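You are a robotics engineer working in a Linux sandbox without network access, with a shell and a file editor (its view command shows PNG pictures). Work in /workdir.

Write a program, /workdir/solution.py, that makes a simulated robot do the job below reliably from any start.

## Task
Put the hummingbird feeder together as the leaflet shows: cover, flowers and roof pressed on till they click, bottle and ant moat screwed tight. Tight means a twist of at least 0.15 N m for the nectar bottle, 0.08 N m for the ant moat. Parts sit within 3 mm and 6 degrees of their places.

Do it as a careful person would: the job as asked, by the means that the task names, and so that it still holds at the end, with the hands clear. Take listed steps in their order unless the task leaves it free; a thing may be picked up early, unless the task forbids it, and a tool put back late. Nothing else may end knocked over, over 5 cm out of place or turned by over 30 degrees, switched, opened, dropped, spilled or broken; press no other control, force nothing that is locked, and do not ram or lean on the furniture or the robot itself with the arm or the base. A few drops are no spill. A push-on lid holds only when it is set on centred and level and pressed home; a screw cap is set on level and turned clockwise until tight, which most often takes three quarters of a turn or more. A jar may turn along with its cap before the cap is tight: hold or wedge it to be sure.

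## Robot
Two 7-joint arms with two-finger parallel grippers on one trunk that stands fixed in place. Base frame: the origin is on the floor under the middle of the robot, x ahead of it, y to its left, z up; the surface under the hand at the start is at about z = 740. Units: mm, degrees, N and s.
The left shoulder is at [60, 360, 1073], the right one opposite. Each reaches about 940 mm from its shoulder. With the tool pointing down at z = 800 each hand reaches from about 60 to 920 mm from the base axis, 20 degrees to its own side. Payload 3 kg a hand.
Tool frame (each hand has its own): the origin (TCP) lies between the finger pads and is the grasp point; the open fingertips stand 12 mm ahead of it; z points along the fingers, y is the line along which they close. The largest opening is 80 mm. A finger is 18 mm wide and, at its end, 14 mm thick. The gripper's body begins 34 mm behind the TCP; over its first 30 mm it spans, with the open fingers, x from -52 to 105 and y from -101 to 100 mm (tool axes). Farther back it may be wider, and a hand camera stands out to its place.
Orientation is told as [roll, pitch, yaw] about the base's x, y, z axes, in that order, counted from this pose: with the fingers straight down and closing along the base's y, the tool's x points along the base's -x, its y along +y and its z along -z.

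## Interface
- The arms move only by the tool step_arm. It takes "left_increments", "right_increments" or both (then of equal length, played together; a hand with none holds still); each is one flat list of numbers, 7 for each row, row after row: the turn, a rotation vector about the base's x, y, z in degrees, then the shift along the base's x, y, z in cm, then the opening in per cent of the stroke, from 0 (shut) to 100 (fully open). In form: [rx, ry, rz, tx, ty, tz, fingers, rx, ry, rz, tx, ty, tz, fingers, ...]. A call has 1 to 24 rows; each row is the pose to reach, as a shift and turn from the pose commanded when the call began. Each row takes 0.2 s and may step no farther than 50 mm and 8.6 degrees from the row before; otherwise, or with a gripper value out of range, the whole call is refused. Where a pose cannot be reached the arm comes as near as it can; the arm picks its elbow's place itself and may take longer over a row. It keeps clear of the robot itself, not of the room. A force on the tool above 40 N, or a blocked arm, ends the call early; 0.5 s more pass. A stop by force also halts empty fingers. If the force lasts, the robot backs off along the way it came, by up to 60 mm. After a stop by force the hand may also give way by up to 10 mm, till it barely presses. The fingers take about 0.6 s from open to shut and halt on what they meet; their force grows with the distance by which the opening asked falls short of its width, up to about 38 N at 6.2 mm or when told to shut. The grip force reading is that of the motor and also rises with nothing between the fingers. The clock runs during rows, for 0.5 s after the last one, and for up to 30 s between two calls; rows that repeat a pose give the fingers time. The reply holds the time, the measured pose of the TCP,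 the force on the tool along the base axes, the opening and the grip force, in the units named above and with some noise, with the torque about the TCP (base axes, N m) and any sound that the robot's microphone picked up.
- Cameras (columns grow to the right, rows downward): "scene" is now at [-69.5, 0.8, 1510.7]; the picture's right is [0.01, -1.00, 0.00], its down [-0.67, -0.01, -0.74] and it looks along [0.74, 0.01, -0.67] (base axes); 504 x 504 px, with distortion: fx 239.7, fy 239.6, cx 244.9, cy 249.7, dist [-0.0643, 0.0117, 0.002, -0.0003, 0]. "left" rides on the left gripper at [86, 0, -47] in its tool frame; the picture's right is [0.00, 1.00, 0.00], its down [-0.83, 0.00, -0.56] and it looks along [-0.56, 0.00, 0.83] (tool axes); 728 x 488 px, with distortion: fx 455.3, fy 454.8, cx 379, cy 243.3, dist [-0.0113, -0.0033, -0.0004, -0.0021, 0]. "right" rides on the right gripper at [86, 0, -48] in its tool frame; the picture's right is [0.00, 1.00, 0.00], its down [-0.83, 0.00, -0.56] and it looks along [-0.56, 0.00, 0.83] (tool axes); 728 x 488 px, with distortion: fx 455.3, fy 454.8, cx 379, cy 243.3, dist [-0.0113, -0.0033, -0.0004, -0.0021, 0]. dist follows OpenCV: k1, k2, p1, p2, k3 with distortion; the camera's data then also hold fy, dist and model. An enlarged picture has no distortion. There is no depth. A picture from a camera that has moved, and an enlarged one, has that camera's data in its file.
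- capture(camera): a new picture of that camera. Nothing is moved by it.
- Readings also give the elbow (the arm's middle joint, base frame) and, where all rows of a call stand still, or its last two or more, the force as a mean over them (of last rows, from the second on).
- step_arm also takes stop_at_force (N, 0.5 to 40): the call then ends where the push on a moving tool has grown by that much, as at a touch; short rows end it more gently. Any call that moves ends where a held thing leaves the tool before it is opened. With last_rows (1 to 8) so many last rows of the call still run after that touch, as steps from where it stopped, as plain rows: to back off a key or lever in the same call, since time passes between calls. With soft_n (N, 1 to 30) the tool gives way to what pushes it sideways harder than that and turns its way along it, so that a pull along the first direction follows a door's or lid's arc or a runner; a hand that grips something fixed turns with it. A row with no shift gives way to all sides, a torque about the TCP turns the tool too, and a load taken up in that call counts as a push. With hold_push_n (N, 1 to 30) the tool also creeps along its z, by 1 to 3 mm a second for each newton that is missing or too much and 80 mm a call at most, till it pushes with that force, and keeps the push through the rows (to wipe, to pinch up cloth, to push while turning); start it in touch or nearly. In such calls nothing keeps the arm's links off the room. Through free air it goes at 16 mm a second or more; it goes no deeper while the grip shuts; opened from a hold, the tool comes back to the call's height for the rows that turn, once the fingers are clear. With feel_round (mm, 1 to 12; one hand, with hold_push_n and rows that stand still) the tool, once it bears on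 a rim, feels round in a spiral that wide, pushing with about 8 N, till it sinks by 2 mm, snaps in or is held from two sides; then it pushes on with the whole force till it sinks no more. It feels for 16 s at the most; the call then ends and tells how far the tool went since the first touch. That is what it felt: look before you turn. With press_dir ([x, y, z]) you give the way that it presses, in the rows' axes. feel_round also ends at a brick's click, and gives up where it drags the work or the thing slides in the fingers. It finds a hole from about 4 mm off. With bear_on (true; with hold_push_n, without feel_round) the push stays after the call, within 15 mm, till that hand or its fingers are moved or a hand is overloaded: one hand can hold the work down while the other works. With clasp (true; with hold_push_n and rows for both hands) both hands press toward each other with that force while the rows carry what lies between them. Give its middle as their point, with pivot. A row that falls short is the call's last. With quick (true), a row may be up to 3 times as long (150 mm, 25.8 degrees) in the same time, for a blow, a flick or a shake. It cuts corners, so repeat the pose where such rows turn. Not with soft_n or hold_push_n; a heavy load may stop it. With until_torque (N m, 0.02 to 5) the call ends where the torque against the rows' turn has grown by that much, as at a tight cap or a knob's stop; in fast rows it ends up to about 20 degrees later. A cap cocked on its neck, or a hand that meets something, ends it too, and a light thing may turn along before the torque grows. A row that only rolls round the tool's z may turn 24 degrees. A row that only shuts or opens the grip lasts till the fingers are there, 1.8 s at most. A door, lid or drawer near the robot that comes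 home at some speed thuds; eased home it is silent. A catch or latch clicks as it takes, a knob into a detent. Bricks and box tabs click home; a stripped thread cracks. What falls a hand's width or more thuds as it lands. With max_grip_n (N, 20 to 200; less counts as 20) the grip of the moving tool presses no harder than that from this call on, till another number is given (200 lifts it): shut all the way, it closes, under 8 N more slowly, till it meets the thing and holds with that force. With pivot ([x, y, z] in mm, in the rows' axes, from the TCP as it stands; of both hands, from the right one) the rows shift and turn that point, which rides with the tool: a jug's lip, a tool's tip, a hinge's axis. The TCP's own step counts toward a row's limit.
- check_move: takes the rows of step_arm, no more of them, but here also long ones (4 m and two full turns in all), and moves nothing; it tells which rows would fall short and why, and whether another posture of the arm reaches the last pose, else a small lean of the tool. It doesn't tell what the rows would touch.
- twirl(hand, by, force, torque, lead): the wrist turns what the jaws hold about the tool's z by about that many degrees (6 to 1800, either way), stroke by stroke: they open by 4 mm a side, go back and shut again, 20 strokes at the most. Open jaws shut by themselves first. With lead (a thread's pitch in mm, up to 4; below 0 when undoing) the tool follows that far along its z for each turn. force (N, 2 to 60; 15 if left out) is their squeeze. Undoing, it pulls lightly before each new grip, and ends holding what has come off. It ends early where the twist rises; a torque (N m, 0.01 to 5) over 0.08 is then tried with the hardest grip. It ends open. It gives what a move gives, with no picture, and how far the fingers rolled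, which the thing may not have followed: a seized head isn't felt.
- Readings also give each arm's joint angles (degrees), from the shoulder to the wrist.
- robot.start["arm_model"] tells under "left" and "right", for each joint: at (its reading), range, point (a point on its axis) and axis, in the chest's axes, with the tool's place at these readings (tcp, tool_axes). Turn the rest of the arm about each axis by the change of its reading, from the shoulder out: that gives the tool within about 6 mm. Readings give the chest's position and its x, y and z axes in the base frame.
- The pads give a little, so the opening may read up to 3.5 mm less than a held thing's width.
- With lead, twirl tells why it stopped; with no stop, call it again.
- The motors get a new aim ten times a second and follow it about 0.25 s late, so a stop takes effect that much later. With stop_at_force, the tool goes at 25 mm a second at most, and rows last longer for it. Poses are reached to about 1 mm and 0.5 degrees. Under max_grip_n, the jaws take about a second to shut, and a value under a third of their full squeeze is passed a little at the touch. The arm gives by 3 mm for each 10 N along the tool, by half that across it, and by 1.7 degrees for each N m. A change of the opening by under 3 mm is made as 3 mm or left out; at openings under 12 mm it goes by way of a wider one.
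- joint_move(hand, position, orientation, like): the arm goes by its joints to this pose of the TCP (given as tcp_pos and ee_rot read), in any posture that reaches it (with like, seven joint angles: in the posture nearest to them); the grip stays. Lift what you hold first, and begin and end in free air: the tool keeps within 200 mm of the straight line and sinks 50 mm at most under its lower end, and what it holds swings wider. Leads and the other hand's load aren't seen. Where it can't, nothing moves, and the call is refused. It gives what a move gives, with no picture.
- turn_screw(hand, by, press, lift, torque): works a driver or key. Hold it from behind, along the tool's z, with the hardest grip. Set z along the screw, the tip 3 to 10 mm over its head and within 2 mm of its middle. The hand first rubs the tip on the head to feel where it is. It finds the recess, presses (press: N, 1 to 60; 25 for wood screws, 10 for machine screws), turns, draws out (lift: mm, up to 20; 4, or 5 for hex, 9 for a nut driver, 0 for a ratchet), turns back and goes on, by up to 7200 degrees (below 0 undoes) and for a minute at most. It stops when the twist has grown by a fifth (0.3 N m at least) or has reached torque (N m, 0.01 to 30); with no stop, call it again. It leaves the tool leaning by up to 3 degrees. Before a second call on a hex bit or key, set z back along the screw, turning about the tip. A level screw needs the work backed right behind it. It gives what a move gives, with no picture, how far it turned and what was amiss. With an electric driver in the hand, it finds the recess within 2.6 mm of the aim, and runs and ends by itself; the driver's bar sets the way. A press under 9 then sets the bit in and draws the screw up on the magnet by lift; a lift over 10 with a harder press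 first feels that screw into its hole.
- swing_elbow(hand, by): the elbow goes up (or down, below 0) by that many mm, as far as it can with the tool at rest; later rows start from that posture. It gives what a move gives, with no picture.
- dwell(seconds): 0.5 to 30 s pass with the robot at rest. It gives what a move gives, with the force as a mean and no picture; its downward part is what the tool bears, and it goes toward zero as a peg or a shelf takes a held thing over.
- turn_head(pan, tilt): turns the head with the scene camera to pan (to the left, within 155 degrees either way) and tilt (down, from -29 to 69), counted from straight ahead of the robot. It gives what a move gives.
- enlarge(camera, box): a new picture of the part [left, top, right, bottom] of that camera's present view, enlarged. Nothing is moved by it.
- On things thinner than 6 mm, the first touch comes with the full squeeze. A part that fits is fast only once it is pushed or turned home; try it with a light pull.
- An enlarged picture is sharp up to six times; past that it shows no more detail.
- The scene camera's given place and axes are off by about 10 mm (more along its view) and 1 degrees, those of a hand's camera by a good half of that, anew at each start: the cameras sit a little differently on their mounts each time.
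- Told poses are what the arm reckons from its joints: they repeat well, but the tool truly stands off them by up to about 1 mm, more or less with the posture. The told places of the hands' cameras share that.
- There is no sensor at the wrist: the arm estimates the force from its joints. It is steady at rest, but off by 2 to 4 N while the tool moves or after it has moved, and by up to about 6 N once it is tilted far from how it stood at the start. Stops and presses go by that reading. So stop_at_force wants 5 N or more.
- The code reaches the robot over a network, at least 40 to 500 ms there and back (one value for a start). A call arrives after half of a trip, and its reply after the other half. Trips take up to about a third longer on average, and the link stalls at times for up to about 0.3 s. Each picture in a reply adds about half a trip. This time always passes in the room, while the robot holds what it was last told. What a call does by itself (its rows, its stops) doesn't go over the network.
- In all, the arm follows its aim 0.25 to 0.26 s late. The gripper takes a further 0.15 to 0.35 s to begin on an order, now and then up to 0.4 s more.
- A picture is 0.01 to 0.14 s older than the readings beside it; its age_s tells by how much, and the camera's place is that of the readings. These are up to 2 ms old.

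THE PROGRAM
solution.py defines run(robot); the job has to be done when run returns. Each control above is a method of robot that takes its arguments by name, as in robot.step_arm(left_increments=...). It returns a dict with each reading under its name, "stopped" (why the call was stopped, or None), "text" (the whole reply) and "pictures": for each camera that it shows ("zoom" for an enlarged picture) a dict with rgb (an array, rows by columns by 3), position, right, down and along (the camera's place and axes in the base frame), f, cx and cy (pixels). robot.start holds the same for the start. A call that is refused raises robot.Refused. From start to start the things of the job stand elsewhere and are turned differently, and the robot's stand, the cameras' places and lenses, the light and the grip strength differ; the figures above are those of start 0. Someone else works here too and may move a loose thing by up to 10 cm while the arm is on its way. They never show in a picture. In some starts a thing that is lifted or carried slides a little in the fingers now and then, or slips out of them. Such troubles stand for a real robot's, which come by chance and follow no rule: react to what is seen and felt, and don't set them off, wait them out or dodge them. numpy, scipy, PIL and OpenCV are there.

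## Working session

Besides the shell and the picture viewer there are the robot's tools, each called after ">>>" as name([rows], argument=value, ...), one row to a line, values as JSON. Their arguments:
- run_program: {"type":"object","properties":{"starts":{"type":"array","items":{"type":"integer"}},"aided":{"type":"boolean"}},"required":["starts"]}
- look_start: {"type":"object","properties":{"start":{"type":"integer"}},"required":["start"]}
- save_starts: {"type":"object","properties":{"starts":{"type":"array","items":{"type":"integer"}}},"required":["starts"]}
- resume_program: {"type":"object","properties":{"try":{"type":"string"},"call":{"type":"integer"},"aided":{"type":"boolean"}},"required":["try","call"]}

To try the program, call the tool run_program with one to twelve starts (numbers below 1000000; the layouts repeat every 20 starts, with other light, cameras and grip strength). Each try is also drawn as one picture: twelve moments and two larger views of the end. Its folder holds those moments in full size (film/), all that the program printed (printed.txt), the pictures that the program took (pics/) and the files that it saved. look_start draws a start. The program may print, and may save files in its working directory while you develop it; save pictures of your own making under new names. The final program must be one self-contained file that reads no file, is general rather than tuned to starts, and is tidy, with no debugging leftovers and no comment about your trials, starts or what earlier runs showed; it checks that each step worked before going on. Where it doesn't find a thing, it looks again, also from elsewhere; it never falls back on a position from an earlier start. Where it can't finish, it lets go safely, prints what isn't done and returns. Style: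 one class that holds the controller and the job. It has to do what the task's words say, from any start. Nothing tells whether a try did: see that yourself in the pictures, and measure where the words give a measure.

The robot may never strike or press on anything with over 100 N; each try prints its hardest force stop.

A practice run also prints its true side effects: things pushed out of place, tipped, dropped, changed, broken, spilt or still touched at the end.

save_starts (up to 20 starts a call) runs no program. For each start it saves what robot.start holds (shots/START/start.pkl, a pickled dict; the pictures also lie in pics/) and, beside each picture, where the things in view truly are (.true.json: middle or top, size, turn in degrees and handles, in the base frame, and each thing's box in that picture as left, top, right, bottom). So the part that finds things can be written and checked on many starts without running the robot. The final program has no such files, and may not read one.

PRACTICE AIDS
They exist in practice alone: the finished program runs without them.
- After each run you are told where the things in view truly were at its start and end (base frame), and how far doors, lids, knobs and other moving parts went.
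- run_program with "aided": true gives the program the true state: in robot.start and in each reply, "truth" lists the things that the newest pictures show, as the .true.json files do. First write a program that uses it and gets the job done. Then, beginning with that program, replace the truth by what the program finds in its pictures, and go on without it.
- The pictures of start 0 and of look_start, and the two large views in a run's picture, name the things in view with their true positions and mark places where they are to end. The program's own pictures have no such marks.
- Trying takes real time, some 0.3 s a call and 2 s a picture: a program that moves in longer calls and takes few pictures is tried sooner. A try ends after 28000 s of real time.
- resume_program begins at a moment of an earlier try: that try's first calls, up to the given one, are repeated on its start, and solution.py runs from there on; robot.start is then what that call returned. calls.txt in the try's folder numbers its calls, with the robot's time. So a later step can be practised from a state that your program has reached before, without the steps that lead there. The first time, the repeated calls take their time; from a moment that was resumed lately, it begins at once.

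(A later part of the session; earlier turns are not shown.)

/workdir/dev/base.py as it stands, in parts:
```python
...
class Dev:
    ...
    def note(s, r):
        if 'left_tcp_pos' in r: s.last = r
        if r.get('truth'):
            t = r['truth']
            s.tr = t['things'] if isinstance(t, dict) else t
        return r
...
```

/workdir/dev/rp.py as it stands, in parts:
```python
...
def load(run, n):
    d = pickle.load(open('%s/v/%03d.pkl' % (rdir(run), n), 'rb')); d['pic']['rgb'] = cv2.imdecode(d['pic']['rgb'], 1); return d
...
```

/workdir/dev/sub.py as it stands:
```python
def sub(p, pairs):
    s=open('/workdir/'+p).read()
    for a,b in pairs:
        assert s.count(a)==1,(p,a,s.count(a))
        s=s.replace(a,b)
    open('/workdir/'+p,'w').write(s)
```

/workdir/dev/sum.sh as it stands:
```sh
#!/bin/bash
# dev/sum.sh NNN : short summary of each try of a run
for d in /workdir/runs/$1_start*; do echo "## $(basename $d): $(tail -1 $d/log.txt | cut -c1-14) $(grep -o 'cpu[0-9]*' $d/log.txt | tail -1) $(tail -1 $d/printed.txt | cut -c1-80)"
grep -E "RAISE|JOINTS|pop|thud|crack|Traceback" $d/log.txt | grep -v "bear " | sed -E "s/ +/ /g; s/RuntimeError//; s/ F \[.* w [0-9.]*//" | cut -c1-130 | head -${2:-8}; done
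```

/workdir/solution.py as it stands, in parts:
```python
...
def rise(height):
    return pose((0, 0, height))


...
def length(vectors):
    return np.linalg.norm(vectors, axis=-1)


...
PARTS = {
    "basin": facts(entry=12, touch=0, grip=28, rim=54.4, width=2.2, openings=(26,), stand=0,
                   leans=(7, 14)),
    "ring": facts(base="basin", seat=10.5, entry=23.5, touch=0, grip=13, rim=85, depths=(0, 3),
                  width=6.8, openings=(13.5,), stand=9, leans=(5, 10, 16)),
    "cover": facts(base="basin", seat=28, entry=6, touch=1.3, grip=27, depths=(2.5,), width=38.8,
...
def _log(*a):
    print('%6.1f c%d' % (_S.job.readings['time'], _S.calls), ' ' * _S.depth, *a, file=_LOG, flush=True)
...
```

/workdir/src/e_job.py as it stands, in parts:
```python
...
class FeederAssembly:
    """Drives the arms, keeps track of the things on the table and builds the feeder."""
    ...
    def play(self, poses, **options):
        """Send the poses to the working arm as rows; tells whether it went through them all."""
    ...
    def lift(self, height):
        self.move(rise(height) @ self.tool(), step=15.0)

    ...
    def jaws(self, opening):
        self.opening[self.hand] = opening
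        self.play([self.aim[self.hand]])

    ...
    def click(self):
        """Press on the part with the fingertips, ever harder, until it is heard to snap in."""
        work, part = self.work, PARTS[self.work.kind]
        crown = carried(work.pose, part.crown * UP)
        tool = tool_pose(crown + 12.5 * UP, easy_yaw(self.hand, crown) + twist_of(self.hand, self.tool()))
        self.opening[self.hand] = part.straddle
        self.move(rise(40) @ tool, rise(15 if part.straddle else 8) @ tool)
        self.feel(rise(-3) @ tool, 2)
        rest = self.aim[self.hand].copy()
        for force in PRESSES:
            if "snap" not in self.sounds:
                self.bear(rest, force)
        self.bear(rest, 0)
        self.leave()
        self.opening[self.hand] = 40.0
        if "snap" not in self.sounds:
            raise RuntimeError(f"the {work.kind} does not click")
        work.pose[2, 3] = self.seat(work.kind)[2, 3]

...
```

```bash
cd /workdir && python3 - <<'E'
exec(open('dev/sub.py').read())
sub('src/e_job.py', [("rise(15 if part.straddle else 8) @ tool", "rise(15) @ tool")])
E
cat > dev/inject.sh <<'E'
#!/bin/bash
# dev/inject.sh "{start: {kind: height}}" : append drop injections (development only) to solution.py
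cd /workdir; python3 - "$1" <<'P' >> solution.py
import sys,pickle
plan=eval(sys.argv[1]); table={}
for s,v in plan.items():
    st=pickle.load(open(f'shots/{s}/start.pkl','rb')); table[tuple(st['left_tcp_pos'])]=v
print('_INJ =',table)
print('''
_fetch = FeederAssembly.fetch
def _fetch2(self, kind):
    _fetch(self, kind)
    todo = next((v for k, v in _INJ.items() if length(np.subtract(k, self.robot.start['left_tcp_pos'])) < 1), {})
    if kind in todo:
        h = todo.pop(kind); _log('INJECT drop', kind, h)
        if h: self.lift(h)
        keep = self.opening[self.hand]
        self.jaws(min(80, PARTS[kind].width + 8)); self.play([self.aim[self.hand]] * 4); self.jaws(keep)
FeederAssembly.fetch = _fetch2
''')
P
E
chmod +x dev/inject.sh; ls shots; dev/build.sh; dev/inject.sh "{7:{'bottle':20},16:{'bottle':45},19:{'moat':20,'roof':30},4:{'bottle':5,'moat':45},10:{'moat':5,'roof':45},2:{'flower':30,'washer':30},8:{'bottle':30,'moat':30},12:{'washer':10,'cover':45,'ring':40}}"; tail -14 solution.py
```

```text
0
1
10
11
12
13
14
15
16
17
18
19
2
3
4
5
6
7
8
9
1645 solution.py
    finally: _flush()
_INJ = {(591.2, 219.8, 1057.5): {'bottle': 20}, (563.9, 203.6, 1081.1): {'bottle': 45}, (614.3, 302.5, 1083.6): {'moat': 20, 'roof': 30}, (505.5, 195.4, 1079.9): {'bottle': 5, 'moat': 45}, (563.1, 259.9, 999.4): {'moat': 5, 'roof': 45}, (547.2, 280.1, 1071.5): {'flower': 30, 'washer': 30}, (478.4, 299.1, 1028.1): {'bottle': 30, 'moat': 30}, (553.1, 357.2, 1075.6): {'washer': 10, 'cover': 45, 'ring': 40}}

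_fetch = FeederAssembly.fetch
def _fetch2(self, kind):
    _fetch(self, kind)
    todo = next((v for k, v in _INJ.items() if length(np.subtract(k, self.robot.start['left_tcp_pos'])) < 1), {})
    if kind in todo:
        h = todo.pop(kind); _log('INJECT drop', kind, h)
        if h: self.lift(h)
        keep = self.opening[self.hand]
        self.jaws(min(80, PARTS[kind].width + 8)); self.play([self.aim[self.hand]] * 4); self.jaws(keep)
FeederAssembly.fetch = _fetch2
```

>>> run_program(starts=[5,7,16,19,4,10,2,8,12,0,11,17], aided=true)

```text
start 5: the program ran to its end; ended at 1074 s after 505 calls; force stops 0; side effects: none; picture: runs/038_start5/film.png
truly, at the start (base frame, mm): feeder basin middle [703.0, 182.0, 757.0], turned 5.0 degrees; perch ring middle [629.0, 538.0, 757.0], turned -93.0 degrees; neck washer middle [551.0, 397.0, 754.0], turned -93.0 degrees; feeder cover middle [655.0, -55.0, 762.0], turned -90.0 degrees; feeder flower middle [528.0, -18.0, 759.0], turned -90.0 degrees; feeder flower middle [394.0, -113.0, 752.0], turned -41.0 degrees; feeder flower middle [557.0, -67.0, 756.0], turned 165.0 degrees; feeder flower middle [377.0, -201.0, 752.0], turned -33.0 degrees; feeder flower middle [528.0, -242.0, 759.0], turned 2.0 degrees; nectar bottle middle [670.0, -165.0, 808.0], turned -90.0 degrees; copper roof middle [676.0, 390.0, 769.0], turned -93.0 degrees; ant moat middle [610.0, -235.0, 775.0], turned -90.0 degrees; flower tray middle [610.0, -130.0, 751.0], turned -90.0 degrees; perch tray middle [627.0, 493.0, 748.0], turned -93.0 degrees
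truly, at the end (base frame, mm): feeder basin middle [444.0, 177.0, 757.0], turned 69.0 degrees; perch ring middle [445.0, 176.0, 756.0], turned 88.0 degrees; neck washer middle [443.0, 176.0, 785.0], turned 48.0 degrees; feeder cover middle [444.0, 177.0, 786.0], turned 88.0 degrees; feeder flower middle [484.0, 175.0, 788.0], turned -159.0 degrees; feeder flower middle [411.0, 154.0, 788.0], turned -120.0 degrees; feeder flower middle [457.0, 214.0, 788.0], turned -95.0 degrees; feeder flower middle [455.0, 138.0, 788.0], turned 118.0 degrees; feeder flower middle [412.0, 201.0, 788.0], turned -94.0 degrees; nectar bottle middle [444.0, 177.0, 851.0], turned 47.0 degrees; copper roof middle [444.0, 177.0, 928.0], turned 7.0 degrees; ant moat middle [444.0, 177.0, 970.0], turned 87.0 degrees; yellow t-shirt middle [560.0, 802.0, 762.0], its own corners (two of the hem, then the upper outer ends) [[583.0, 751.0, 743.0], [554.0, 806.0, 742.0], [622.0, 834.0, 741.0], [445.0, 758.0, 741.0]], the middle of its top edge [525.0, 847.0, 742.0], 22% lying open; perch tray middle [627.0, 493.0, 748.0], turned -93.0 degrees
The feeder is assembled.

start 7: the program ran to its end; ended at 1251 s after 559 calls; force stops 0; side effects: none; picture: runs/038_start7/film.png
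truly, at the start (base frame, mm): feeder basin middle [598.0, 163.0, 757.0], turned -19.0 degrees; perch ring middle [620.0, 493.0, 757.0], turned -83.0 degrees; neck washer middle [567.0, 341.0, 754.0], turned -83.0 degrees; feeder cover middle [655.0, -55.0, 762.0], turned -90.0 degrees; feeder flower middle [528.0, -18.0, 759.0], turned -90.0 degrees; feeder flower middle [457.0, -52.0, 751.0], turned -123.0 degrees; feeder flower middle [554.0, -142.0, 756.0], turned 33.0 degrees; feeder flower middle [335.0, -84.0, 752.0], turned 143.0 degrees; feeder flower middle [528.0, -242.0, 759.0], turned 2.0 degrees; nectar bottle middle [670.0, -165.0, 808.0], turned -90.0 degrees; copper roof middle [691.0, 355.0, 769.0], turned -83.0 degrees; ant moat middle [610.0, -235.0, 775.0], turned -90.0 degrees; flower tray middle [610.0, -130.0, 751.0], turned -90.0 degrees; perch tray middle [625.0, 448.0, 748.0], turned -83.0 degrees; feeder leaflet middle [943.0, 201.0, 873.0], turned -92.0 degrees
truly, at the end (base frame, mm): feeder basin middle [442.0, 161.0, 757.0], turned 73.0 degrees; perch ring middle [441.0, 160.0, 756.0], turned 80.0 degrees; neck washer middle [442.0, 161.0, 784.0], turned 51.0 degrees; feeder cover middle [442.0, 161.0, 786.0], turned 100.0 degrees; feeder flower middle [414.0, 132.0, 788.0], turned 61.0 degrees; feeder flower middle [447.0, 200.0, 788.0], turned -10.0 degrees; feeder flower middle [481.0, 168.0, 788.0], turned 131.0 degrees; feeder flower middle [406.0, 178.0, 788.0], turned -1.0 degrees; feeder flower middle [461.0, 125.0, 788.0], turned -119.0 degrees; nectar bottle middle [442.0, 161.0, 851.0], turned 17.0 degrees; copper roof middle [442.0, 161.0, 928.0], turned 19.0 degrees; ant moat middle [442.0, 161.0, 970.0], turned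 95.0 degrees; yellow t-shirt middle [560.0, 802.0, 762.0], its own corners (two of the hem, then the upper outer ends) [[583.0, 751.0, 743.0], [554.0, 806.0, 742.0], [622.0, 834.0, 741.0], [445.0, 758.0, 741.0]], the middle of its top edge [525.0, 847.0, 742.0], 22% lying open; perch tray middle [625.0, 448.0, 748.0], turned -83.0 degrees
Mishap: the arm was stopped on its way.
Mishap: the bottle has slipped out.
The feeder is assembled.

start 16: the program ran to its end; ended at 1118 s after 542 calls; force stops 0; side effects: none; picture: runs/038_start16/film.png
truly, at the start (base frame, mm): feeder basin middle [631.0, 116.0, 757.0], turned -124.0 degrees; perch ring middle [616.0, 450.0, 757.0], turned -96.0 degrees; neck washer middle [530.0, 314.0, 754.0], turned -96.0 degrees; feeder cover middle [655.0, -155.0, 762.0], turned -90.0 degrees; feeder flower middle [528.0, -118.0, 759.0], turned -90.0 degrees; feeder flower middle [454.0, -305.0, 751.0], turned -93.0 degrees; feeder flower middle [458.0, -120.0, 751.0], turned -87.0 degrees; feeder flower middle [406.0, -186.0, 752.0], turned -48.0 degrees; feeder flower middle [528.0, -342.0, 759.0], turned 2.0 degrees; nectar bottle middle [670.0, -265.0, 808.0], turned -90.0 degrees; copper roof middle [655.0, 300.0, 769.0], turned -96.0 degrees; ant moat middle [610.0, -335.0, 775.0], turned -90.0 degrees; flower tray middle [610.0, -230.0, 751.0], turned -90.0 degrees; perch tray middle [611.0, 405.0, 748.0], turned -96.0 degrees
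truly, at the end (base frame, mm): feeder basin middle [501.0, 79.0, 757.0], turned -45.0 degrees; perch ring middle [502.0, 79.0, 756.0], turned 75.0 degrees; neck washer middle [500.0, 80.0, 785.0], turned 46.0 degrees; feeder cover middle [501.0, 79.0, 786.0], turned 149.0 degrees; feeder flower middle [540.0, 71.0, 788.0], turned 148.0 degrees; feeder flower middle [475.0, 109.0, 788.0], turned -138.0 degrees; feeder flower middle [521.0, 114.0, 788.0], turned -2.0 degrees; feeder flower middle [464.0, 64.0, 788.0], turned 108.0 degrees; feeder flower middle [505.0, 40.0, 788.0], turned -108.0 degrees; nectar bottle middle [501.0, 79.0, 851.0], turned 5.0 degrees; copper roof middle [501.0, 79.0, 928.0], turned 20.0 degrees; ant moat middle [501.0, 79.0, 970.0], turned 86.0 degrees; yellow t-shirt middle [560.0, 702.0, 762.0], its own corners (two of the hem, then the upper outer ends) [[583.0, 651.0, 743.0], [554.0, 706.0, 742.0], [622.0, 734.0, 741.0], [445.0, 658.0, 741.0]], the middle of its top edge [525.0, 747.0, 742.0], 22% lying open; perch tray middle [611.0, 405.0, 748.0], turned -96.0 degrees
Mishap: the arm was stopped on its way.
Mishap: the arm was stopped on its way.
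Mishap: the arm was stopped on its way.
Mishap: the arm was stopped on its way.
Mishap: the arm was stopped on its way.
Mishap: the arm was stopped on its way.
Mishap: the bottle has slipped out.
The feeder is assembled.

start 19: the program crashed; ended at 910 s after 415 calls; force stops 0; side effects: none; picture: runs/038_start19/film.png
truly, at the start (base frame, mm): feeder basin middle [629.0, 205.0, 757.0], turned -76.0 degrees; perch ring middle [625.0, 551.0, 757.0], turned -104.0 degrees; neck washer middle [523.0, 427.0, 754.0], turned -104.0 degrees; feeder cover middle [686.0, -17.0, 762.0], turned -98.0 degrees; feeder flower middle [565.0, 36.0, 759.0], turned -98.0 degrees; feeder flower middle [380.0, -47.0, 752.0], turned 7.0 degrees; feeder flower middle [534.0, -147.0, 755.0], turned 156.0 degrees; feeder flower middle [415.0, 26.0, 752.0], turned 95.0 degrees; feeder flower middle [535.0, -185.0, 759.0], turned -6.0 degrees; nectar bottle middle [686.0, -128.0, 808.0], turned -98.0 degrees; copper roof middle [644.0, 397.0, 769.0], turned -104.0 degrees; ant moat middle [617.0, -190.0, 775.0], turned -98.0 degrees; flower tray middle [631.0, -86.0, 751.0], turned -98.0 degrees; feeder leaflet middle [908.0, 260.0, 873.0], turned -92.0 degrees; perch tray middle [615.0, 508.0, 748.0], turned -104.0 degrees
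truly, at the end (base frame, mm): feeder basin middle [454.0, 195.0, 757.0], turned -137.0 degrees; perch ring middle [455.0, 196.0, 756.0], turned -49.0 degrees; feeder cover middle [454.0, 195.0, 786.0], turned -45.0 degrees; feeder flower middle [426.0, 166.0, 788.0], turned 28.0 degrees; feeder flower middle [418.0, 213.0, 788.0], turned 22.0 degrees; feeder flower middle [494.0, 201.0, 788.0], turned -129.0 degrees; feeder flower middle [460.0, 234.0, 788.0], turned -147.0 degrees; feeder flower middle [472.0, 159.0, 788.0], turned 21.0 degrees; nectar bottle middle [454.0, 195.0, 851.0], turned -115.0 degrees; copper roof middle [454.0, 195.0, 928.0], turned -173.0 degrees; ant moat middle [618.0, -190.0, 775.0], turned -98.0 degrees
Mishap: the roof has slipped out.
Mishap: the moat has slipped out.
Traceback (most recent call last):
  File "solution.py", line 1627, in run
    try: RESUME
         ^^^^^^
NameError: name 'RESUME' is not defined

During handling of the above exception, another exception occurred:

Traceback (most recent call last):
  File "solution.py", line 1628, in run
    except NameError: j.run()
                      ~~~~~^^
  File "solution.py", line 1516, in run
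    while steps and self.carry_out(*steps[0]):
                    ~~~~~~~~~~~~~~^^^^^^^^^^^
  File "solution.py", line 1596, in g
    try: r = f(self, *a, **k)
             ~^^^^^^^^^^^^^^^
  File "solution.py", line 1505, in carry_out
    step(kind)
    ~~~~^^^^^^
  File "solution.py", line 1452, in screw_on
    self.set_on(kind)
    ~~~~~~~~~~~^^^^^^
  File "solution.py", line 1417, in set_on
    self.search(kind)
    ~~~~~~~~~~~^^^^^^
  File "solution.py", line 1596, in g
    try: r = f(self, *a, **k)
             ~^^^^^^^^^^^^^^^
  File "solution.py", line 1048, in search
    self.search_feeder(kind, twist)
    ~~~~~~~~~~~~~~~~~~^^^^^^^^^^^^^
  File "solution.py", line 1596, in g
    try: r = f(self, *a, **k)
             ~^^^^^^^^^^^^^^^
  File "solution.py", line 1066, in search_feeder
    view = self.look_at(np.r_[axis[:2], seat[2, 3] + SHAPES[kind].height], 150, twist)
  File "solution.py", line 935, in look_at
    return self.look_from(tool_pose(place + height * UP, easy_yaw(self.hand, place) + twist)
           ~~~~~~~~~~~~~~^^^^^^^^^^^^^^^^^^^^^^^^^^^^^^^^^^^^^^^^^^^^^^^^^^^^^^^^^^^^^^^^^^^
  File "solution.py", line 929, in look_from
    self.travel(goal)
    ~~~~~~~~~~~^^^^^^
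  File "solution.py", line 863, in travel
    self.move(*corners, goal)
               ^^^^^^^
UnboundLocalError: cannot access local variable 'corners' where it is not associated with a value

start 4: the program crashed; ended at 1114 s after 441 calls; force stops 0; side effects: none; picture: runs/038_start4/film.png
truly, at the start (base frame, mm): feeder basin middle [765.0, 192.0, 757.0], turned 100.0 degrees; perch ring middle [740.0, 530.0, 757.0], turned -91.0 degrees; neck washer middle [668.0, 386.0, 754.0], turned -91.0 degrees; feeder cover middle [764.0, -51.0, 762.0], turned -89.0 degrees; feeder flower middle [636.0, -16.0, 759.0], turned -89.0 degrees; feeder flower middle [528.0, -60.0, 752.0], turned -70.0 degrees; feeder flower middle [606.0, -123.0, 756.0], turned -156.0 degrees; feeder flower middle [652.0, -155.0, 755.0], turned 5.0 degrees; feeder flower middle [641.0, -240.0, 759.0], turned 3.0 degrees; nectar bottle middle [781.0, -161.0, 808.0], turned -89.0 degrees; copper roof middle [793.0, 384.0, 769.0], turned -91.0 degrees; ant moat middle [722.0, -232.0, 775.0], turned -89.0 degrees; flower tray middle [720.0, -127.0, 751.0], turned -89.0 degrees
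truly, at the end (base frame, mm): feeder basin middle [472.0, 86.0, 757.0], turned -159.0 degrees; perch ring middle [471.0, 86.0, 756.0], turned 95.0 degrees; neck washer middle [472.0, 86.0, 785.0], turned 76.0 degrees; feeder cover middle [472.0, 86.0, 786.0], turned -179.0 degrees; feeder flower middle [510.0, 99.0, 788.0], turned -142.0 degrees; feeder flower middle [496.0, 54.0, 788.0], turned -165.0 degrees; feeder flower middle [472.0, 126.0, 788.0], turned -3.0 degrees; feeder flower middle [434.0, 98.0, 788.0], turned -119.0 degrees; feeder flower middle [449.0, 53.0, 788.0], turned -151.0 degrees; nectar bottle middle [472.0, 86.0, 851.0], turned 48.0 degrees; copper roof middle [472.0, 86.0, 928.0], turned -132.0 degrees; ant moat middle [722.0, -231.0, 775.0], turned -89.0 degrees; yellow t-shirt middle [660.0, 802.0, 762.0], its own corners (two of the hem, then the upper outer ends) [[683.0, 751.0, 743.0], [654.0, 806.0, 742.0], [722.0, 834.0, 741.0], [545.0, 758.0, 741.0]], the middle of its top edge [625.0, 847.0, 742.0], 22% lying open
Mishap: the basin is not where it was seen.
Mishap: the bottle has slipped out.
Mishap: the moat has slipped out.
Traceback (most recent call last):
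  File "solution.py", line 1627, in run
    try: RESUME
         ^^^^^^
NameError: name 'RESUME' is not defined

During handling of the above exception, another exception occurred:

Traceback (most recent call last):
  File "solution.py", line 1628, in run
    except NameError: j.run()
                      ~~~~~^^
  File "solution.py", line 1516, in run
    while steps and self.carry_out(*steps[0]):
                    ~~~~~~~~~~~~~~^^^^^^^^^^^
  File "solution.py", line 1596, in g
    try: r = f(self, *a, **k)
             ~^^^^^^^^^^^^^^^
  File "solution.py", line 1505, in carry_out
    step(kind)
    ~~~~^^^^^^
  File "solution.py", line 1452, in screw_on
    self.set_on(kind)
    ~~~~~~~~~~~^^^^^^
  File "solution.py", line 1417, in set_on
    self.search(kind)
    ~~~~~~~~~~~^^^^^^
  File "solution.py", line 1596, in g
    try: r = f(self, *a, **k)
             ~^^^^^^^^^^^^^^^
  File "solution.py", line 1048, in search
    self.search_feeder(kind, twist)
    ~~~~~~~~~~~~~~~~~~^^^^^^^^^^^^^
  File "solution.py", line 1596, in g
    try: r = f(self, *a, **k)
             ~^^^^^^^^^^^^^^^
  File "solution.py", line 1066, in search_feeder
    view = self.look_at(np.r_[axis[:2], seat[2, 3] + SHAPES[kind].height], 150, twist)
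  File "solution.py", line 935, in look_at
    return self.look_from(tool_pose(place + height * UP, easy_yaw(self.hand, place) + twist)
           ~~~~~~~~~~~~~~^^^^^^^^^^^^^^^^^^^^^^^^^^^^^^^^^^^^^^^^^^^^^^^^^^^^^^^^^^^^^^^^^^^
  File "solution.py", line 929, in look_from
    self.travel(goal)
    ~~~~~~~~~~~^^^^^^
  File "solution.py", line 863, in travel
    self.move(*corners, goal)
               ^^^^^^^
UnboundLocalError: cannot access local variable 'corners' where it is not associated with a value

start 10: the program crashed; ended at 995 s after 448 calls; force stops 0; side effects: none; picture: runs/038_start10/film.png
truly, at the start (base frame, mm): feeder basin middle [605.0, 176.0, 757.0], turned -7.0 degrees; perch ring middle [681.0, 519.0, 757.0], turned -86.0 degrees; neck washer middle [622.0, 370.0, 754.0], turned -86.0 degrees; feeder cover middle [705.0, -55.0, 762.0], turned -90.0 degrees; feeder flower middle [578.0, -18.0, 759.0], turned -90.0 degrees; feeder flower middle [474.0, -106.0, 752.0], turned -36.0 degrees; feeder flower middle [511.0, -37.0, 751.0], turned -37.0 degrees; feeder flower middle [605.0, -116.0, 755.0], turned -43.0 degrees; feeder flower middle [578.0, -242.0, 759.0], turned 2.0 degrees; nectar bottle middle [720.0, -165.0, 808.0], turned -90.0 degrees; copper roof middle [747.0, 379.0, 769.0], turned -86.0 degrees; ant moat middle [660.0, -235.0, 775.0], turned -90.0 degrees; flower tray middle [660.0, -130.0, 751.0], turned -90.0 degrees; perch tray middle [684.0, 475.0, 748.0], turned -86.0 degrees; feeder leaflet middle [955.0, 206.0, 873.0], turned -96.0 degrees
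truly, at the end (base frame, mm): feeder basin middle [445.0, 119.0, 757.0], turned -87.0 degrees; perch ring middle [446.0, 120.0, 756.0], turned -76.0 degrees; neck washer middle [446.0, 119.0, 785.0], turned -102.0 degrees; feeder cover middle [445.0, 119.0, 786.0], turned -50.0 degrees; feeder flower middle [411.0, 141.0, 788.0], turned -11.0 degrees; feeder flower middle [455.0, 158.0, 788.0], turned -15.0 degrees; feeder flower middle [460.0, 82.0, 788.0], turned -10.0 degrees; feeder flower middle [485.0, 122.0, 788.0], turned 115.0 degrees; feeder flower middle [415.0, 94.0, 788.0], turned 164.0 degrees; nectar bottle middle [445.0, 119.0, 851.0], turned -97.0 degrees; copper roof middle [445.0, 119.0, 928.0], turned -142.0 degrees; ant moat middle [660.0, -235.0, 775.0], turned -91.0 degrees; yellow t-shirt middle [610.0, 802.0, 762.0], its own corners (two of the hem, then the upper outer ends) [[633.0, 751.0, 743.0], [604.0, 806.0, 742.0], [672.0, 834.0, 741.0], [495.0, 758.0, 741.0]], the middle of its top edge [575.0, 847.0, 742.0], 22% lying open
Mishap: the flower does not keep still.
Mishap: the roof has slipped out.
Mishap: the moat has slipped out.
Traceback (most recent call last):
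  File "solution.py", line 1627, in run
    try: RESUME
         ^^^^^^
NameError: name 'RESUME' is not defined

During handling of the above exception, another exception occurred:

Traceback (most recent call last):
  File "solution.py", line 1628, in run
    except NameError: j.run()
                      ~~~~~^^
  File "solution.py", line 1516, in run
    while steps and self.carry_out(*steps[0]):
                    ~~~~~~~~~~~~~~^^^^^^^^^^^
  File "solution.py", line 1596, in g
    try: r = f(self, *a, **k)
             ~^^^^^^^^^^^^^^^
  File "solution.py", line 1505, in carry_out
    step(kind)
    ~~~~^^^^^^
  File "solution.py", line 1452, in screw_on
    self.set_on(kind)
    ~~~~~~~~~~~^^^^^^
  File "solution.py", line 1417, in set_on
    self.search(kind)
    ~~~~~~~~~~~^^^^^^
  File "solution.py", line 1596, in g
    try: r = f(self, *a, **k)
             ~^^^^^^^^^^^^^^^
  File "solution.py", line 1048, in search
    self.search_feeder(kind, twist)
    ~~~~~~~~~~~~~~~~~~^^^^^^^^^^^^^
  File "solution.py", line 1596, in g
    try: r = f(self, *a, **k)
             ~^^^^^^^^^^^^^^^
  File "solution.py", line 1066, in search_feeder
    view = self.look_at(np.r_[axis[:2], seat[2, 3] + SHAPES[kind].height], 150, twist)
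  File "solution.py", line 935, in look_at
    return self.look_from(tool_pose(place + height * UP, easy_yaw(self.hand, place) + twist)
           ~~~~~~~~~~~~~~^^^^^^^^^^^^^^^^^^^^^^^^^^^^^^^^^^^^^^^^^^^^^^^^^^^^^^^^^^^^^^^^^^^
  File "solution.py", line 929, in look_from
    self.travel(goal)
    ~~~~~~~~~~~^^^^^^
  File "solution.py", line 863, in travel
    self.move(*corners, goal)
               ^^^^^^^
UnboundLocalError: cannot access local variable 'corners' where it is not associated with a value

start 2: the program ran to its end; ended at 1248 s after 602 calls; force stops 0; side effects: none; picture: runs/038_start2/film.png
truly, at the start (base frame, mm): feeder basin middle [631.0, 241.0, 757.0], turned 157.0 degrees; perch ring middle [596.0, 596.0, 757.0], turned -89.0 degrees; neck washer middle [527.0, 451.0, 754.0], turned -89.0 degrees; feeder cover middle [652.0, 1.0, 762.0], turned -88.0 degrees; feeder flower middle [524.0, 34.0, 759.0], turned -88.0 degrees; feeder flower middle [469.0, 22.0, 752.0], turned -111.0 degrees; feeder flower middle [463.0, -157.0, 751.0], turned 23.0 degrees; feeder flower middle [473.0, -82.0, 752.0], turned 126.0 degrees; feeder flower middle [530.0, -190.0, 759.0], turned 4.0 degrees; nectar bottle middle [670.0, -109.0, 808.0], turned -88.0 degrees; copper roof middle [652.0, 452.0, 769.0], turned -89.0 degrees; ant moat middle [612.0, -180.0, 775.0], turned -88.0 degrees; flower tray middle [609.0, -75.0, 751.0], turned -88.0 degrees; perch tray middle [596.0, 551.0, 748.0], turned -89.0 degrees; feeder leaflet middle [917.0, 231.0, 873.0], turned -97.0 degrees
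truly, at the end (base frame, mm): feeder basin middle [419.0, 205.0, 757.0], turned 64.0 degrees; perch ring middle [418.0, 205.0, 756.0], turned -76.0 degrees; neck washer middle [418.0, 206.0, 785.0], turned -123.0 degrees; feeder cover middle [419.0, 205.0, 786.0], turned -69.0 degrees; feeder flower middle [440.0, 238.0, 788.0], turned 10.0 degrees; feeder flower middle [421.0, 165.0, 788.0], turned -41.0 degrees; feeder flower middle [394.0, 236.0, 788.0], turned 174.0 degrees; feeder flower middle [381.0, 190.0, 788.0], turned 147.0 degrees; nectar bottle middle [419.0, 205.0, 851.0], turned -167.0 degrees; copper roof middle [419.0, 205.0, 928.0], turned 24.0 degrees; ant moat middle [419.0, 205.0, 970.0], turned 52.0 degrees; perch tray middle [596.0, 551.0, 748.0], turned -89.0 degrees; yellow t-shirt middle [560.0, 852.0, 762.0], its own corners (two of the hem, then the upper outer ends) [[583.0, 801.0, 743.0], [554.0, 856.0, 742.0], [622.0, 884.0, 741.0], [445.0, 808.0, 741.0]], the middle of its top edge [525.0, 897.0, 742.0], 22% lying open
Mishap: the flower has slipped out.
Mishap: the flower is not where it was seen.
Mishap: the flower needs another grip.
Mishap: the flower needs another grip.
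Mishap: the washer has slipped out.
Mishap: the arm was stopped on its way.
The feeder is assembled.

start 8: the program crashed; ended at 920 s after 441 calls; force stops 0; side effects: none; picture: runs/038_start8/film.png
truly, at the start (base frame, mm): feeder basin middle [763.0, 211.0, 757.0], turned 38.0 degrees; perch ring middle [724.0, 586.0, 757.0], turned -99.0 degrees; neck washer middle [633.0, 453.0, 754.0], turned -99.0 degrees; feeder cover middle [755.0, -5.0, 762.0], turned -90.0 degrees; feeder flower middle [628.0, 32.0, 759.0], turned -90.0 degrees; feeder flower middle [447.0, -35.0, 752.0], turned 142.0 degrees; feeder flower middle [607.0, -29.0, 756.0], turned 7.0 degrees; feeder flower middle [657.0, -123.0, 755.0], turned -10.0 degrees; feeder flower middle [628.0, -192.0, 759.0], turned 2.0 degrees; nectar bottle middle [770.0, -115.0, 808.0], turned -90.0 degrees; copper roof middle [756.0, 434.0, 769.0], turned -99.0 degrees; ant moat middle [710.0, -185.0, 775.0], turned -90.0 degrees; flower tray middle [710.0, -80.0, 751.0], turned -90.0 degrees; perch tray middle [717.0, 541.0, 748.0], turned -99.0 degrees
truly, at the end (base frame, mm): feeder basin middle [452.0, 139.0, 757.0], turned -30.0 degrees; perch ring middle [451.0, 139.0, 756.0], turned -74.0 degrees; neck washer middle [451.0, 139.0, 784.0], turned -78.0 degrees; feeder cover middle [452.0, 139.0, 786.0], turned 16.0 degrees; feeder flower middle [420.0, 164.0, 788.0], turned -29.0 degrees; feeder flower middle [466.0, 176.0, 788.0], turned -86.0 degrees; feeder flower middle [463.0, 100.0, 788.0], turned -45.0 degrees; feeder flower middle [492.0, 137.0, 788.0], turned 170.0 degrees; feeder flower middle [419.0, 117.0, 788.0], turned 160.0 degrees; nectar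 bottle middle [452.0, 139.0, 851.0], turned -148.0 degrees; copper roof middle [452.0, 139.0, 928.0], turned -138.0 degrees; ant moat middle [710.0, -185.0, 775.0], turned -90.0 degrees
Mishap: the bottle has slipped out.
Mishap: the moat has slipped out.
Traceback (most recent call last):
  File "solution.py", line 1627, in run
    try: RESUME
         ^^^^^^
NameError: name 'RESUME' is not defined

During handling of the above exception, another exception occurred:

Traceback (most recent call last):
  File "solution.py", line 1628, in run
    except NameError: j.run()
                      ~~~~~^^
  File "solution.py", line 1516, in run
    while steps and self.carry_out(*steps[0]):
                    ~~~~~~~~~~~~~~^^^^^^^^^^^
  File "solution.py", line 1596, in g
    try: r = f(self, *a, **k)
             ~^^^^^^^^^^^^^^^
  File "solution.py", line 1505, in carry_out
    step(kind)
    ~~~~^^^^^^
  File "solution.py", line 1452, in screw_on
    self.set_on(kind)
    ~~~~~~~~~~~^^^^^^
  File "solution.py", line 1417, in set_on
    self.search(kind)
    ~~~~~~~~~~~^^^^^^
  File "solution.py", line 1596, in g
    try: r = f(self, *a, **k)
             ~^^^^^^^^^^^^^^^
  File "solution.py", line 1048, in search
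    self.search_feeder(kind, twist)
    ~~~~~~~~~~~~~~~~~~^^^^^^^^^^^^^
  File "solution.py", line 1596, in g
    try: r = f(self, *a, **k)
             ~^^^^^^^^^^^^^^^
  File "solution.py", line 1066, in search_feeder
    view = self.look_at(np.r_[axis[:2], seat[2, 3] + SHAPES[kind].height], 150, twist)
  File "solution.py", line 935, in look_at
    return self.look_from(tool_pose(place + height * UP, easy_yaw(self.hand, place) + twist)
           ~~~~~~~~~~~~~~^^^^^^^^^^^^^^^^^^^^^^^^^^^^^^^^^^^^^^^^^^^^^^^^^^^^^^^^^^^^^^^^^^^
  File "solution.py", line 929, in look_from
    self.travel(goal)
    ~~~~~~~~~~~^^^^^^
  File "solution.py", line 863, in travel
    self.move(*corners, goal)
               ^^^^^^^
UnboundLocalError: cannot access local variable 'corners' where it is not associated with a value

start 12: the program ran to its end; ended at 1457 s after 587 calls; force stops 0; side effects: none; picture: runs/038_start12/film.png
truly, at the start (base frame, mm): feeder basin middle [611.0, 276.0, 757.0], turned -59.0 degrees; perch ring middle [628.0, 642.0, 757.0], turned -95.0 degrees; neck washer middle [546.0, 503.0, 754.0], turned -95.0 degrees; feeder cover middle [655.0, 45.0, 762.0], turned -90.0 degrees; feeder flower middle [528.0, 82.0, 759.0], turned -90.0 degrees; feeder flower middle [474.0, -73.0, 752.0], turned 142.0 degrees; feeder flower middle [522.0, 4.0, 756.0], turned -129.0 degrees; feeder flower middle [534.0, -86.0, 759.0], turned -21.0 degrees; feeder flower middle [528.0, -142.0, 759.0], turned 2.0 degrees; nectar bottle middle [670.0, -65.0, 808.0], turned -90.0 degrees; copper roof middle [671.0, 493.0, 769.0], turned -95.0 degrees; ant moat middle [610.0, -135.0, 775.0], turned -90.0 degrees; flower tray middle [610.0, -30.0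, 751.0], turned -90.0 degrees; perch tray middle [624.0, 597.0, 748.0], turned -95.0 degrees
truly, at the end (base frame, mm): feeder basin middle [418.0, 233.0, 757.0], turned -177.0 degrees; perch ring middle [418.0, 231.0, 756.0], turned -105.0 degrees; neck washer middle [418.0, 234.0, 784.0], turned -154.0 degrees; feeder cover middle [418.0, 233.0, 786.0], turned -113.0 degrees; feeder flower middle [392.0, 203.0, 788.0], turned -119.0 degrees; feeder flower middle [421.0, 273.0, 788.0], turned 167.0 degrees; feeder flower middle [439.0, 199.0, 788.0], turned -78.0 degrees; feeder flower middle [381.0, 248.0, 788.0], turned 103.0 degrees; nectar bottle middle [418.0, 233.0, 851.0], turned -159.0 degrees; copper roof middle [418.0, 233.0, 928.0], turned -41.0 degrees; ant moat middle [418.0, 233.0, 970.0], turned 52.0 degrees; perch tray middle [624.0, 597.0, 748.0], turned -95.0 degrees
Mishap: the ring has slipped out.
Mishap: the cover has slipped out.
Mishap: the washer has slipped out.
The feeder is assembled.

start 0: the program ran to its end; ended at 985 s after 501 calls; force stops 0; side effects: none; picture: runs/038_start0/film.png
truly, at the start (base frame, mm): feeder basin middle [689.0, 187.0, 757.0], turned -169.0 degrees; perch ring middle [701.0, 520.0, 757.0], turned -78.0 degrees; neck washer middle [662.0, 364.0, 754.0], turned -78.0 degrees; feeder cover middle [769.0, -64.0, 762.0], turned -96.0 degrees; feeder flower middle [647.0, -13.0, 759.0], turned -96.0 degrees; feeder flower middle [659.0, -88.0, 756.0], turned 50.0 degrees; feeder flower middle [518.0, -128.0, 752.0], turned -80.0 degrees; feeder flower middle [471.0, -43.0, 752.0], turned -101.0 degrees; feeder flower middle [623.0, -236.0, 759.0], turned -4.0 degrees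; nectar bottle middle [772.0, -175.0, 808.0], turned -96.0 degrees; copper roof middle [784.0, 389.0, 769.0], turned -78.0 degrees; ant moat middle [705.0, -238.0, 775.0], turned -96.0 degrees; perch tray middle [710.0, 476.0, 748.0], turned -78.0 degrees; flower tray middle [716.0, -133.0, 751.0], turned -96.0 degrees
truly, at the end (base frame, mm): feeder basin middle [493.0, 119.0, 757.0], turned 69.0 degrees; perch ring middle [493.0, 119.0, 756.0], turned -108.0 degrees; neck washer middle [493.0, 120.0, 784.0], turned -142.0 degrees; feeder cover middle [493.0, 119.0, 786.0], turned -38.0 degrees; feeder flower middle [468.0, 88.0, 788.0], turned -118.0 degrees; feeder flower middle [515.0, 86.0, 788.0], turned 69.0 degrees; feeder flower middle [455.0, 133.0, 788.0], turned -1.0 degrees; feeder flower middle [531.0, 130.0, 788.0], turned -151.0 degrees; feeder flower middle [495.0, 159.0, 788.0], turned 45.0 degrees; nectar bottle middle [493.0, 119.0, 851.0], turned -145.0 degrees; copper roof middle [493.0, 119.0, 928.0], turned 18.0 degrees; ant moat middle [493.0, 119.0, 970.0], turned 78.0 degrees; yellow t-shirt middle [660.0, 802.0, 762.0], its own corners (two of the hem, then the upper outer ends) [[683.0, 751.0, 743.0], [654.0, 806.0, 742.0], [722.0, 834.0, 741.0], [545.0, 758.0, 741.0]], the middle of its top edge [625.0, 847.0, 742.0], 22% lying open
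The feeder is assembled.

start 11: the program ran to its end; ended at 1003 s after 510 calls; force stops 0; side effects: none; picture: runs/038_start11/film.png
truly, at the start (base frame, mm): feeder basin middle [816.0, 240.0, 757.0], turned 95.0 degrees; perch ring middle [742.0, 639.0, 757.0], turned -106.0 degrees; neck washer middle [634.0, 519.0, 754.0], turned -106.0 degrees; feeder cover middle [770.0, 42.0, 762.0], turned -96.0 degrees; feeder flower middle [648.0, 91.0, 759.0], turned -96.0 degrees; feeder flower middle [658.0, -15.0, 756.0], turned -19.0 degrees; feeder flower middle [571.0, -95.0, 751.0], turned 45.0 degrees; feeder flower middle [637.0, -77.0, 759.0], turned -27.0 degrees; feeder flower middle [626.0, -132.0, 759.0], turned -4.0 degrees; nectar bottle middle [775.0, -69.0, 808.0], turned -96.0 degrees; copper roof middle [754.0, 484.0, 769.0], turned -106.0 degrees; ant moat middle [708.0, -133.0, 775.0], turned -96.0 degrees; flower tray middle [718.0, -29.0, 751.0], turned -96.0 degrees
truly, at the end (base frame, mm): feeder basin middle [478.0, 67.0, 757.0], turned 152.0 degrees; perch ring middle [477.0, 68.0, 756.0], turned 56.0 degrees; neck washer middle [478.0, 67.0, 784.0], turned 31.0 degrees; feeder cover middle [478.0, 67.0, 786.0], turned 102.0 degrees; feeder flower middle [517.0, 75.0, 788.0], turned 26.0 degrees; feeder flower middle [498.0, 32.0, 788.0], turned -72.0 degrees; feeder flower middle [441.0, 84.0, 788.0], turned -150.0 degrees; feeder flower middle [451.0, 38.0, 788.0], turned 155.0 degrees; feeder flower middle [482.0, 107.0, 788.0], turned -120.0 degrees; nectar bottle middle [478.0, 67.0, 851.0], turned 16.0 degrees; copper roof middle [478.0, 67.0, 928.0], turned -19.0 degrees; ant moat middle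 [478.0, 67.0, 970.0], turned 57.0 degrees
The feeder is assembled.

start 17: the program ran to its end; ended at 989 s after 491 calls; force stops 0; side effects: none; picture: runs/038_start17/film.png
truly, at the start (base frame, mm): feeder basin middle [581.0, 138.0, 757.0], turned -156.0 degrees; perch ring middle [611.0, 507.0, 757.0], turned -98.0 degrees; neck washer middle [521.0, 373.0, 754.0], turned -98.0 degrees; feeder cover middle [663.0, -51.0, 762.0], turned -90.0 degrees; feeder flower middle [536.0, -14.0, 759.0], turned -90.0 degrees; feeder flower middle [524.0, -92.0, 756.0], turned -13.0 degrees; feeder flower middle [379.0, -22.0, 752.0], turned 154.0 degrees; feeder flower middle [523.0, -193.0, 756.0], turned 13.0 degrees; feeder flower middle [535.0, -238.0, 759.0], turned 2.0 degrees; nectar bottle middle [677.0, -161.0, 808.0], turned -90.0 degrees; copper roof middle [645.0, 356.0, 769.0], turned -98.0 degrees; ant moat middle [617.0, -231.0, 775.0], turned -90.0 degrees; flower tray middle [617.0, -126.0, 751.0], turned -90.0 degrees; perch tray middle [604.0, 462.0, 748.0], turned -98.0 degrees
truly, at the end (base frame, mm): feeder basin middle [464.0, 174.0, 757.0], turned 82.0 degrees; perch ring middle [465.0, 174.0, 756.0], turned -137.0 degrees; neck washer middle [465.0, 174.0, 784.0], turned -138.0 degrees; feeder cover middle [464.0, 174.0, 786.0], turned -94.0 degrees; feeder flower middle [498.0, 195.0, 788.0], turned -136.0 degrees; feeder flower middle [449.0, 137.0, 788.0], turned -21.0 degrees; feeder flower middle [495.0, 148.0, 788.0], turned 158.0 degrees; feeder flower middle [424.0, 176.0, 788.0], turned -155.0 degrees; feeder flower middle [455.0, 213.0, 788.0], turned 67.0 degrees; nectar bottle middle [464.0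, 174.0, 851.0], turned -137.0 degrees; copper roof middle [464.0, 174.0, 928.0], turned 18.0 degrees; ant moat middle [464.0, 174.0, 970.0], turned 85.0 degrees; yellow t-shirt middle [560.0, 802.0, 762.0], its own corners (two of the hem, then the upper outer ends) [[583.0, 751.0, 743.0], [554.0, 806.0, 742.0], [622.0, 834.0, 741.0], [445.0, 758.0, 741.0]], the middle of its top edge [525.0, 847.0, 742.0], 22% lying open; perch tray middle [604.0, 462.0, 748.0], turned -98.0 degrees
The feeder is assembled.
```

```bash
cd /workdir; dev/sum.sh 038 12
```

```text
## 038_start0:  976.9 c499  = cpu195 The feeder is assembled.
## 038_start10: UnboundLocalEr cpu282 UnboundLocalError: cannot access local variable 'corners' where it is not associ
 458.4 c192 RAISE fetch ('the flower does not keep still')
 887.1 c391 RAISE hover ('the roof has slipped out')
 990.0 c444 RAISE hover ('the moat has slipped out')
 995.1 c448 RAISE search_feeder UnboundLocalError("cannot access local variable 'corners' where it is not associated with a value"
Traceback (most recent call last):
Traceback (most recent call last):
Traceback (most recent call last):
Traceback (most recent call last):
Traceback (most recent call last):
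Traceback (most recent call last):
## 038_start11:  995.2 c508  = cpu226 The feeder is assembled.
## 038_start12: 1451.1 c586  = cpu355 The feeder is assembled.
 175.4 c61 RAISE hover ('the ring has slipped out')
 435.0 c127 RAISE hover ('the cover has slipped out')
 808.3 c290 RAISE hover ('the washer has slipped out')
## 038_start16: 1109.8 c540  = cpu263 The feeder is assembled.
 361.3 c167 RAISE move ('the arm was stopped on its way')
 362.3 c168 RAISE move ('the arm was stopped on its way')
 363.3 c169 RAISE move ('the arm was stopped on its way')
 364.3 c170 RAISE move ('the arm was stopped on its way')
 365.3 c171 RAISE move ('the arm was stopped on its way')
 366.3 c172 RAISE move ('the arm was stopped on its way')
 486.3 c236 RAISE hover ('the bottle has slipped out')
## 038_start17:  980.7 c489  = cpu194 The feeder is assembled.
## 038_start19: UnboundLocalEr cpu212 UnboundLocalError: cannot access local variable 'corners' where it is not associ
 417.0 c178 JOINTS [-34.0, 33.2, 56.4, 157.5, 21.7, -22.7, -62.7]
 419.8 c179 JOINTS [-32.0, 35.6, 53.9, 156.7, 21.2, -24.5, -63.6]
 421.0 c180 JOINTS [-32.0, 35.6, 53.9, 156.7, 21.2, -24.5, -63.6]
 796.9 c360 RAISE hover ('the roof has slipped out')
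 903.9 c411 RAISE hover ('the moat has slipped out')
 909.2 c415 RAISE search_feeder UnboundLocalError("cannot access local variable 'corners' where it is not associated with a value"
Traceback (most recent call last):
Traceback (most recent call last):
Traceback (most recent call last):
Traceback (most recent call last):
Traceback (most recent call last):
Traceback (most recent call last):
## 038_start2: 1243.3 c601  = cpu350 The feeder is assembled.
 240.3 c106 RAISE hover ('the flower has slipped out')
 338.1 c144 RAISE fetch ('the flower is not where it was seen')
 558.0 c234 RAISE hover ('the flower needs another grip')
 607.9 c249 RAISE hover ('the flower needs another grip')
 646.7 c265 JOINTS [6.8, 23.1, 0.7, 152.3, -53.6, -20.1, 10.5]
 648.2 c266 JOINTS [6.7, 23.1, 0.8, 152.3, -53.7, -20.1, 10.5]
 684.1 c293 RAISE hover ('the washer has slipped out')
 977.9 c452 RAISE move ('the arm was stopped on its way')
## 038_start4: UnboundLocalEr cpu278 UnboundLocalError: cannot access local variable 'corners' where it is not associ
 71.7 c20 RAISE fetch ('the basin is not where it was seen')
 629.8 c250 RAISE hover ('the bottle has slipped out')
1107.1 c437 RAISE hover ('the moat has slipped out')
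1113.4 c441 RAISE search_feeder UnboundLocalError("cannot access local variable 'corners' where it is not associated with a value"
Traceback (most recent call last):
Traceback (most recent call last):
Traceback (most recent call last):
Traceback (most recent call last):
Traceback (most recent call last):
Traceback (most recent call last):
## 038_start5: 1064.5 c503  = cpu207 The feeder is assembled.
## 038_start7: 1241.1 c557  = cpu262 The feeder is assembled.
 80.2 c25 RAISE move ('the arm was stopped on its way')
 557.1 c255 RAISE hover ('the bottle has slipped out')
## 038_start8: UnboundLocalEr cpu249 UnboundLocalError: cannot access local variable 'corners' where it is not associ
 487.1 c237 RAISE hover ('the bottle has slipped out')
 915.5 c437 RAISE hover ('the moat has slipped out')
 920.2 c441 RAISE search_feeder UnboundLocalError("cannot access local variable 'corners' where it is not associated with a value"
Traceback (most recent call last):
Traceback (most recent call last):
Traceback (most recent call last):
Traceback (most recent call last):
Traceback (most recent call last):
Traceback (most recent call last):
```

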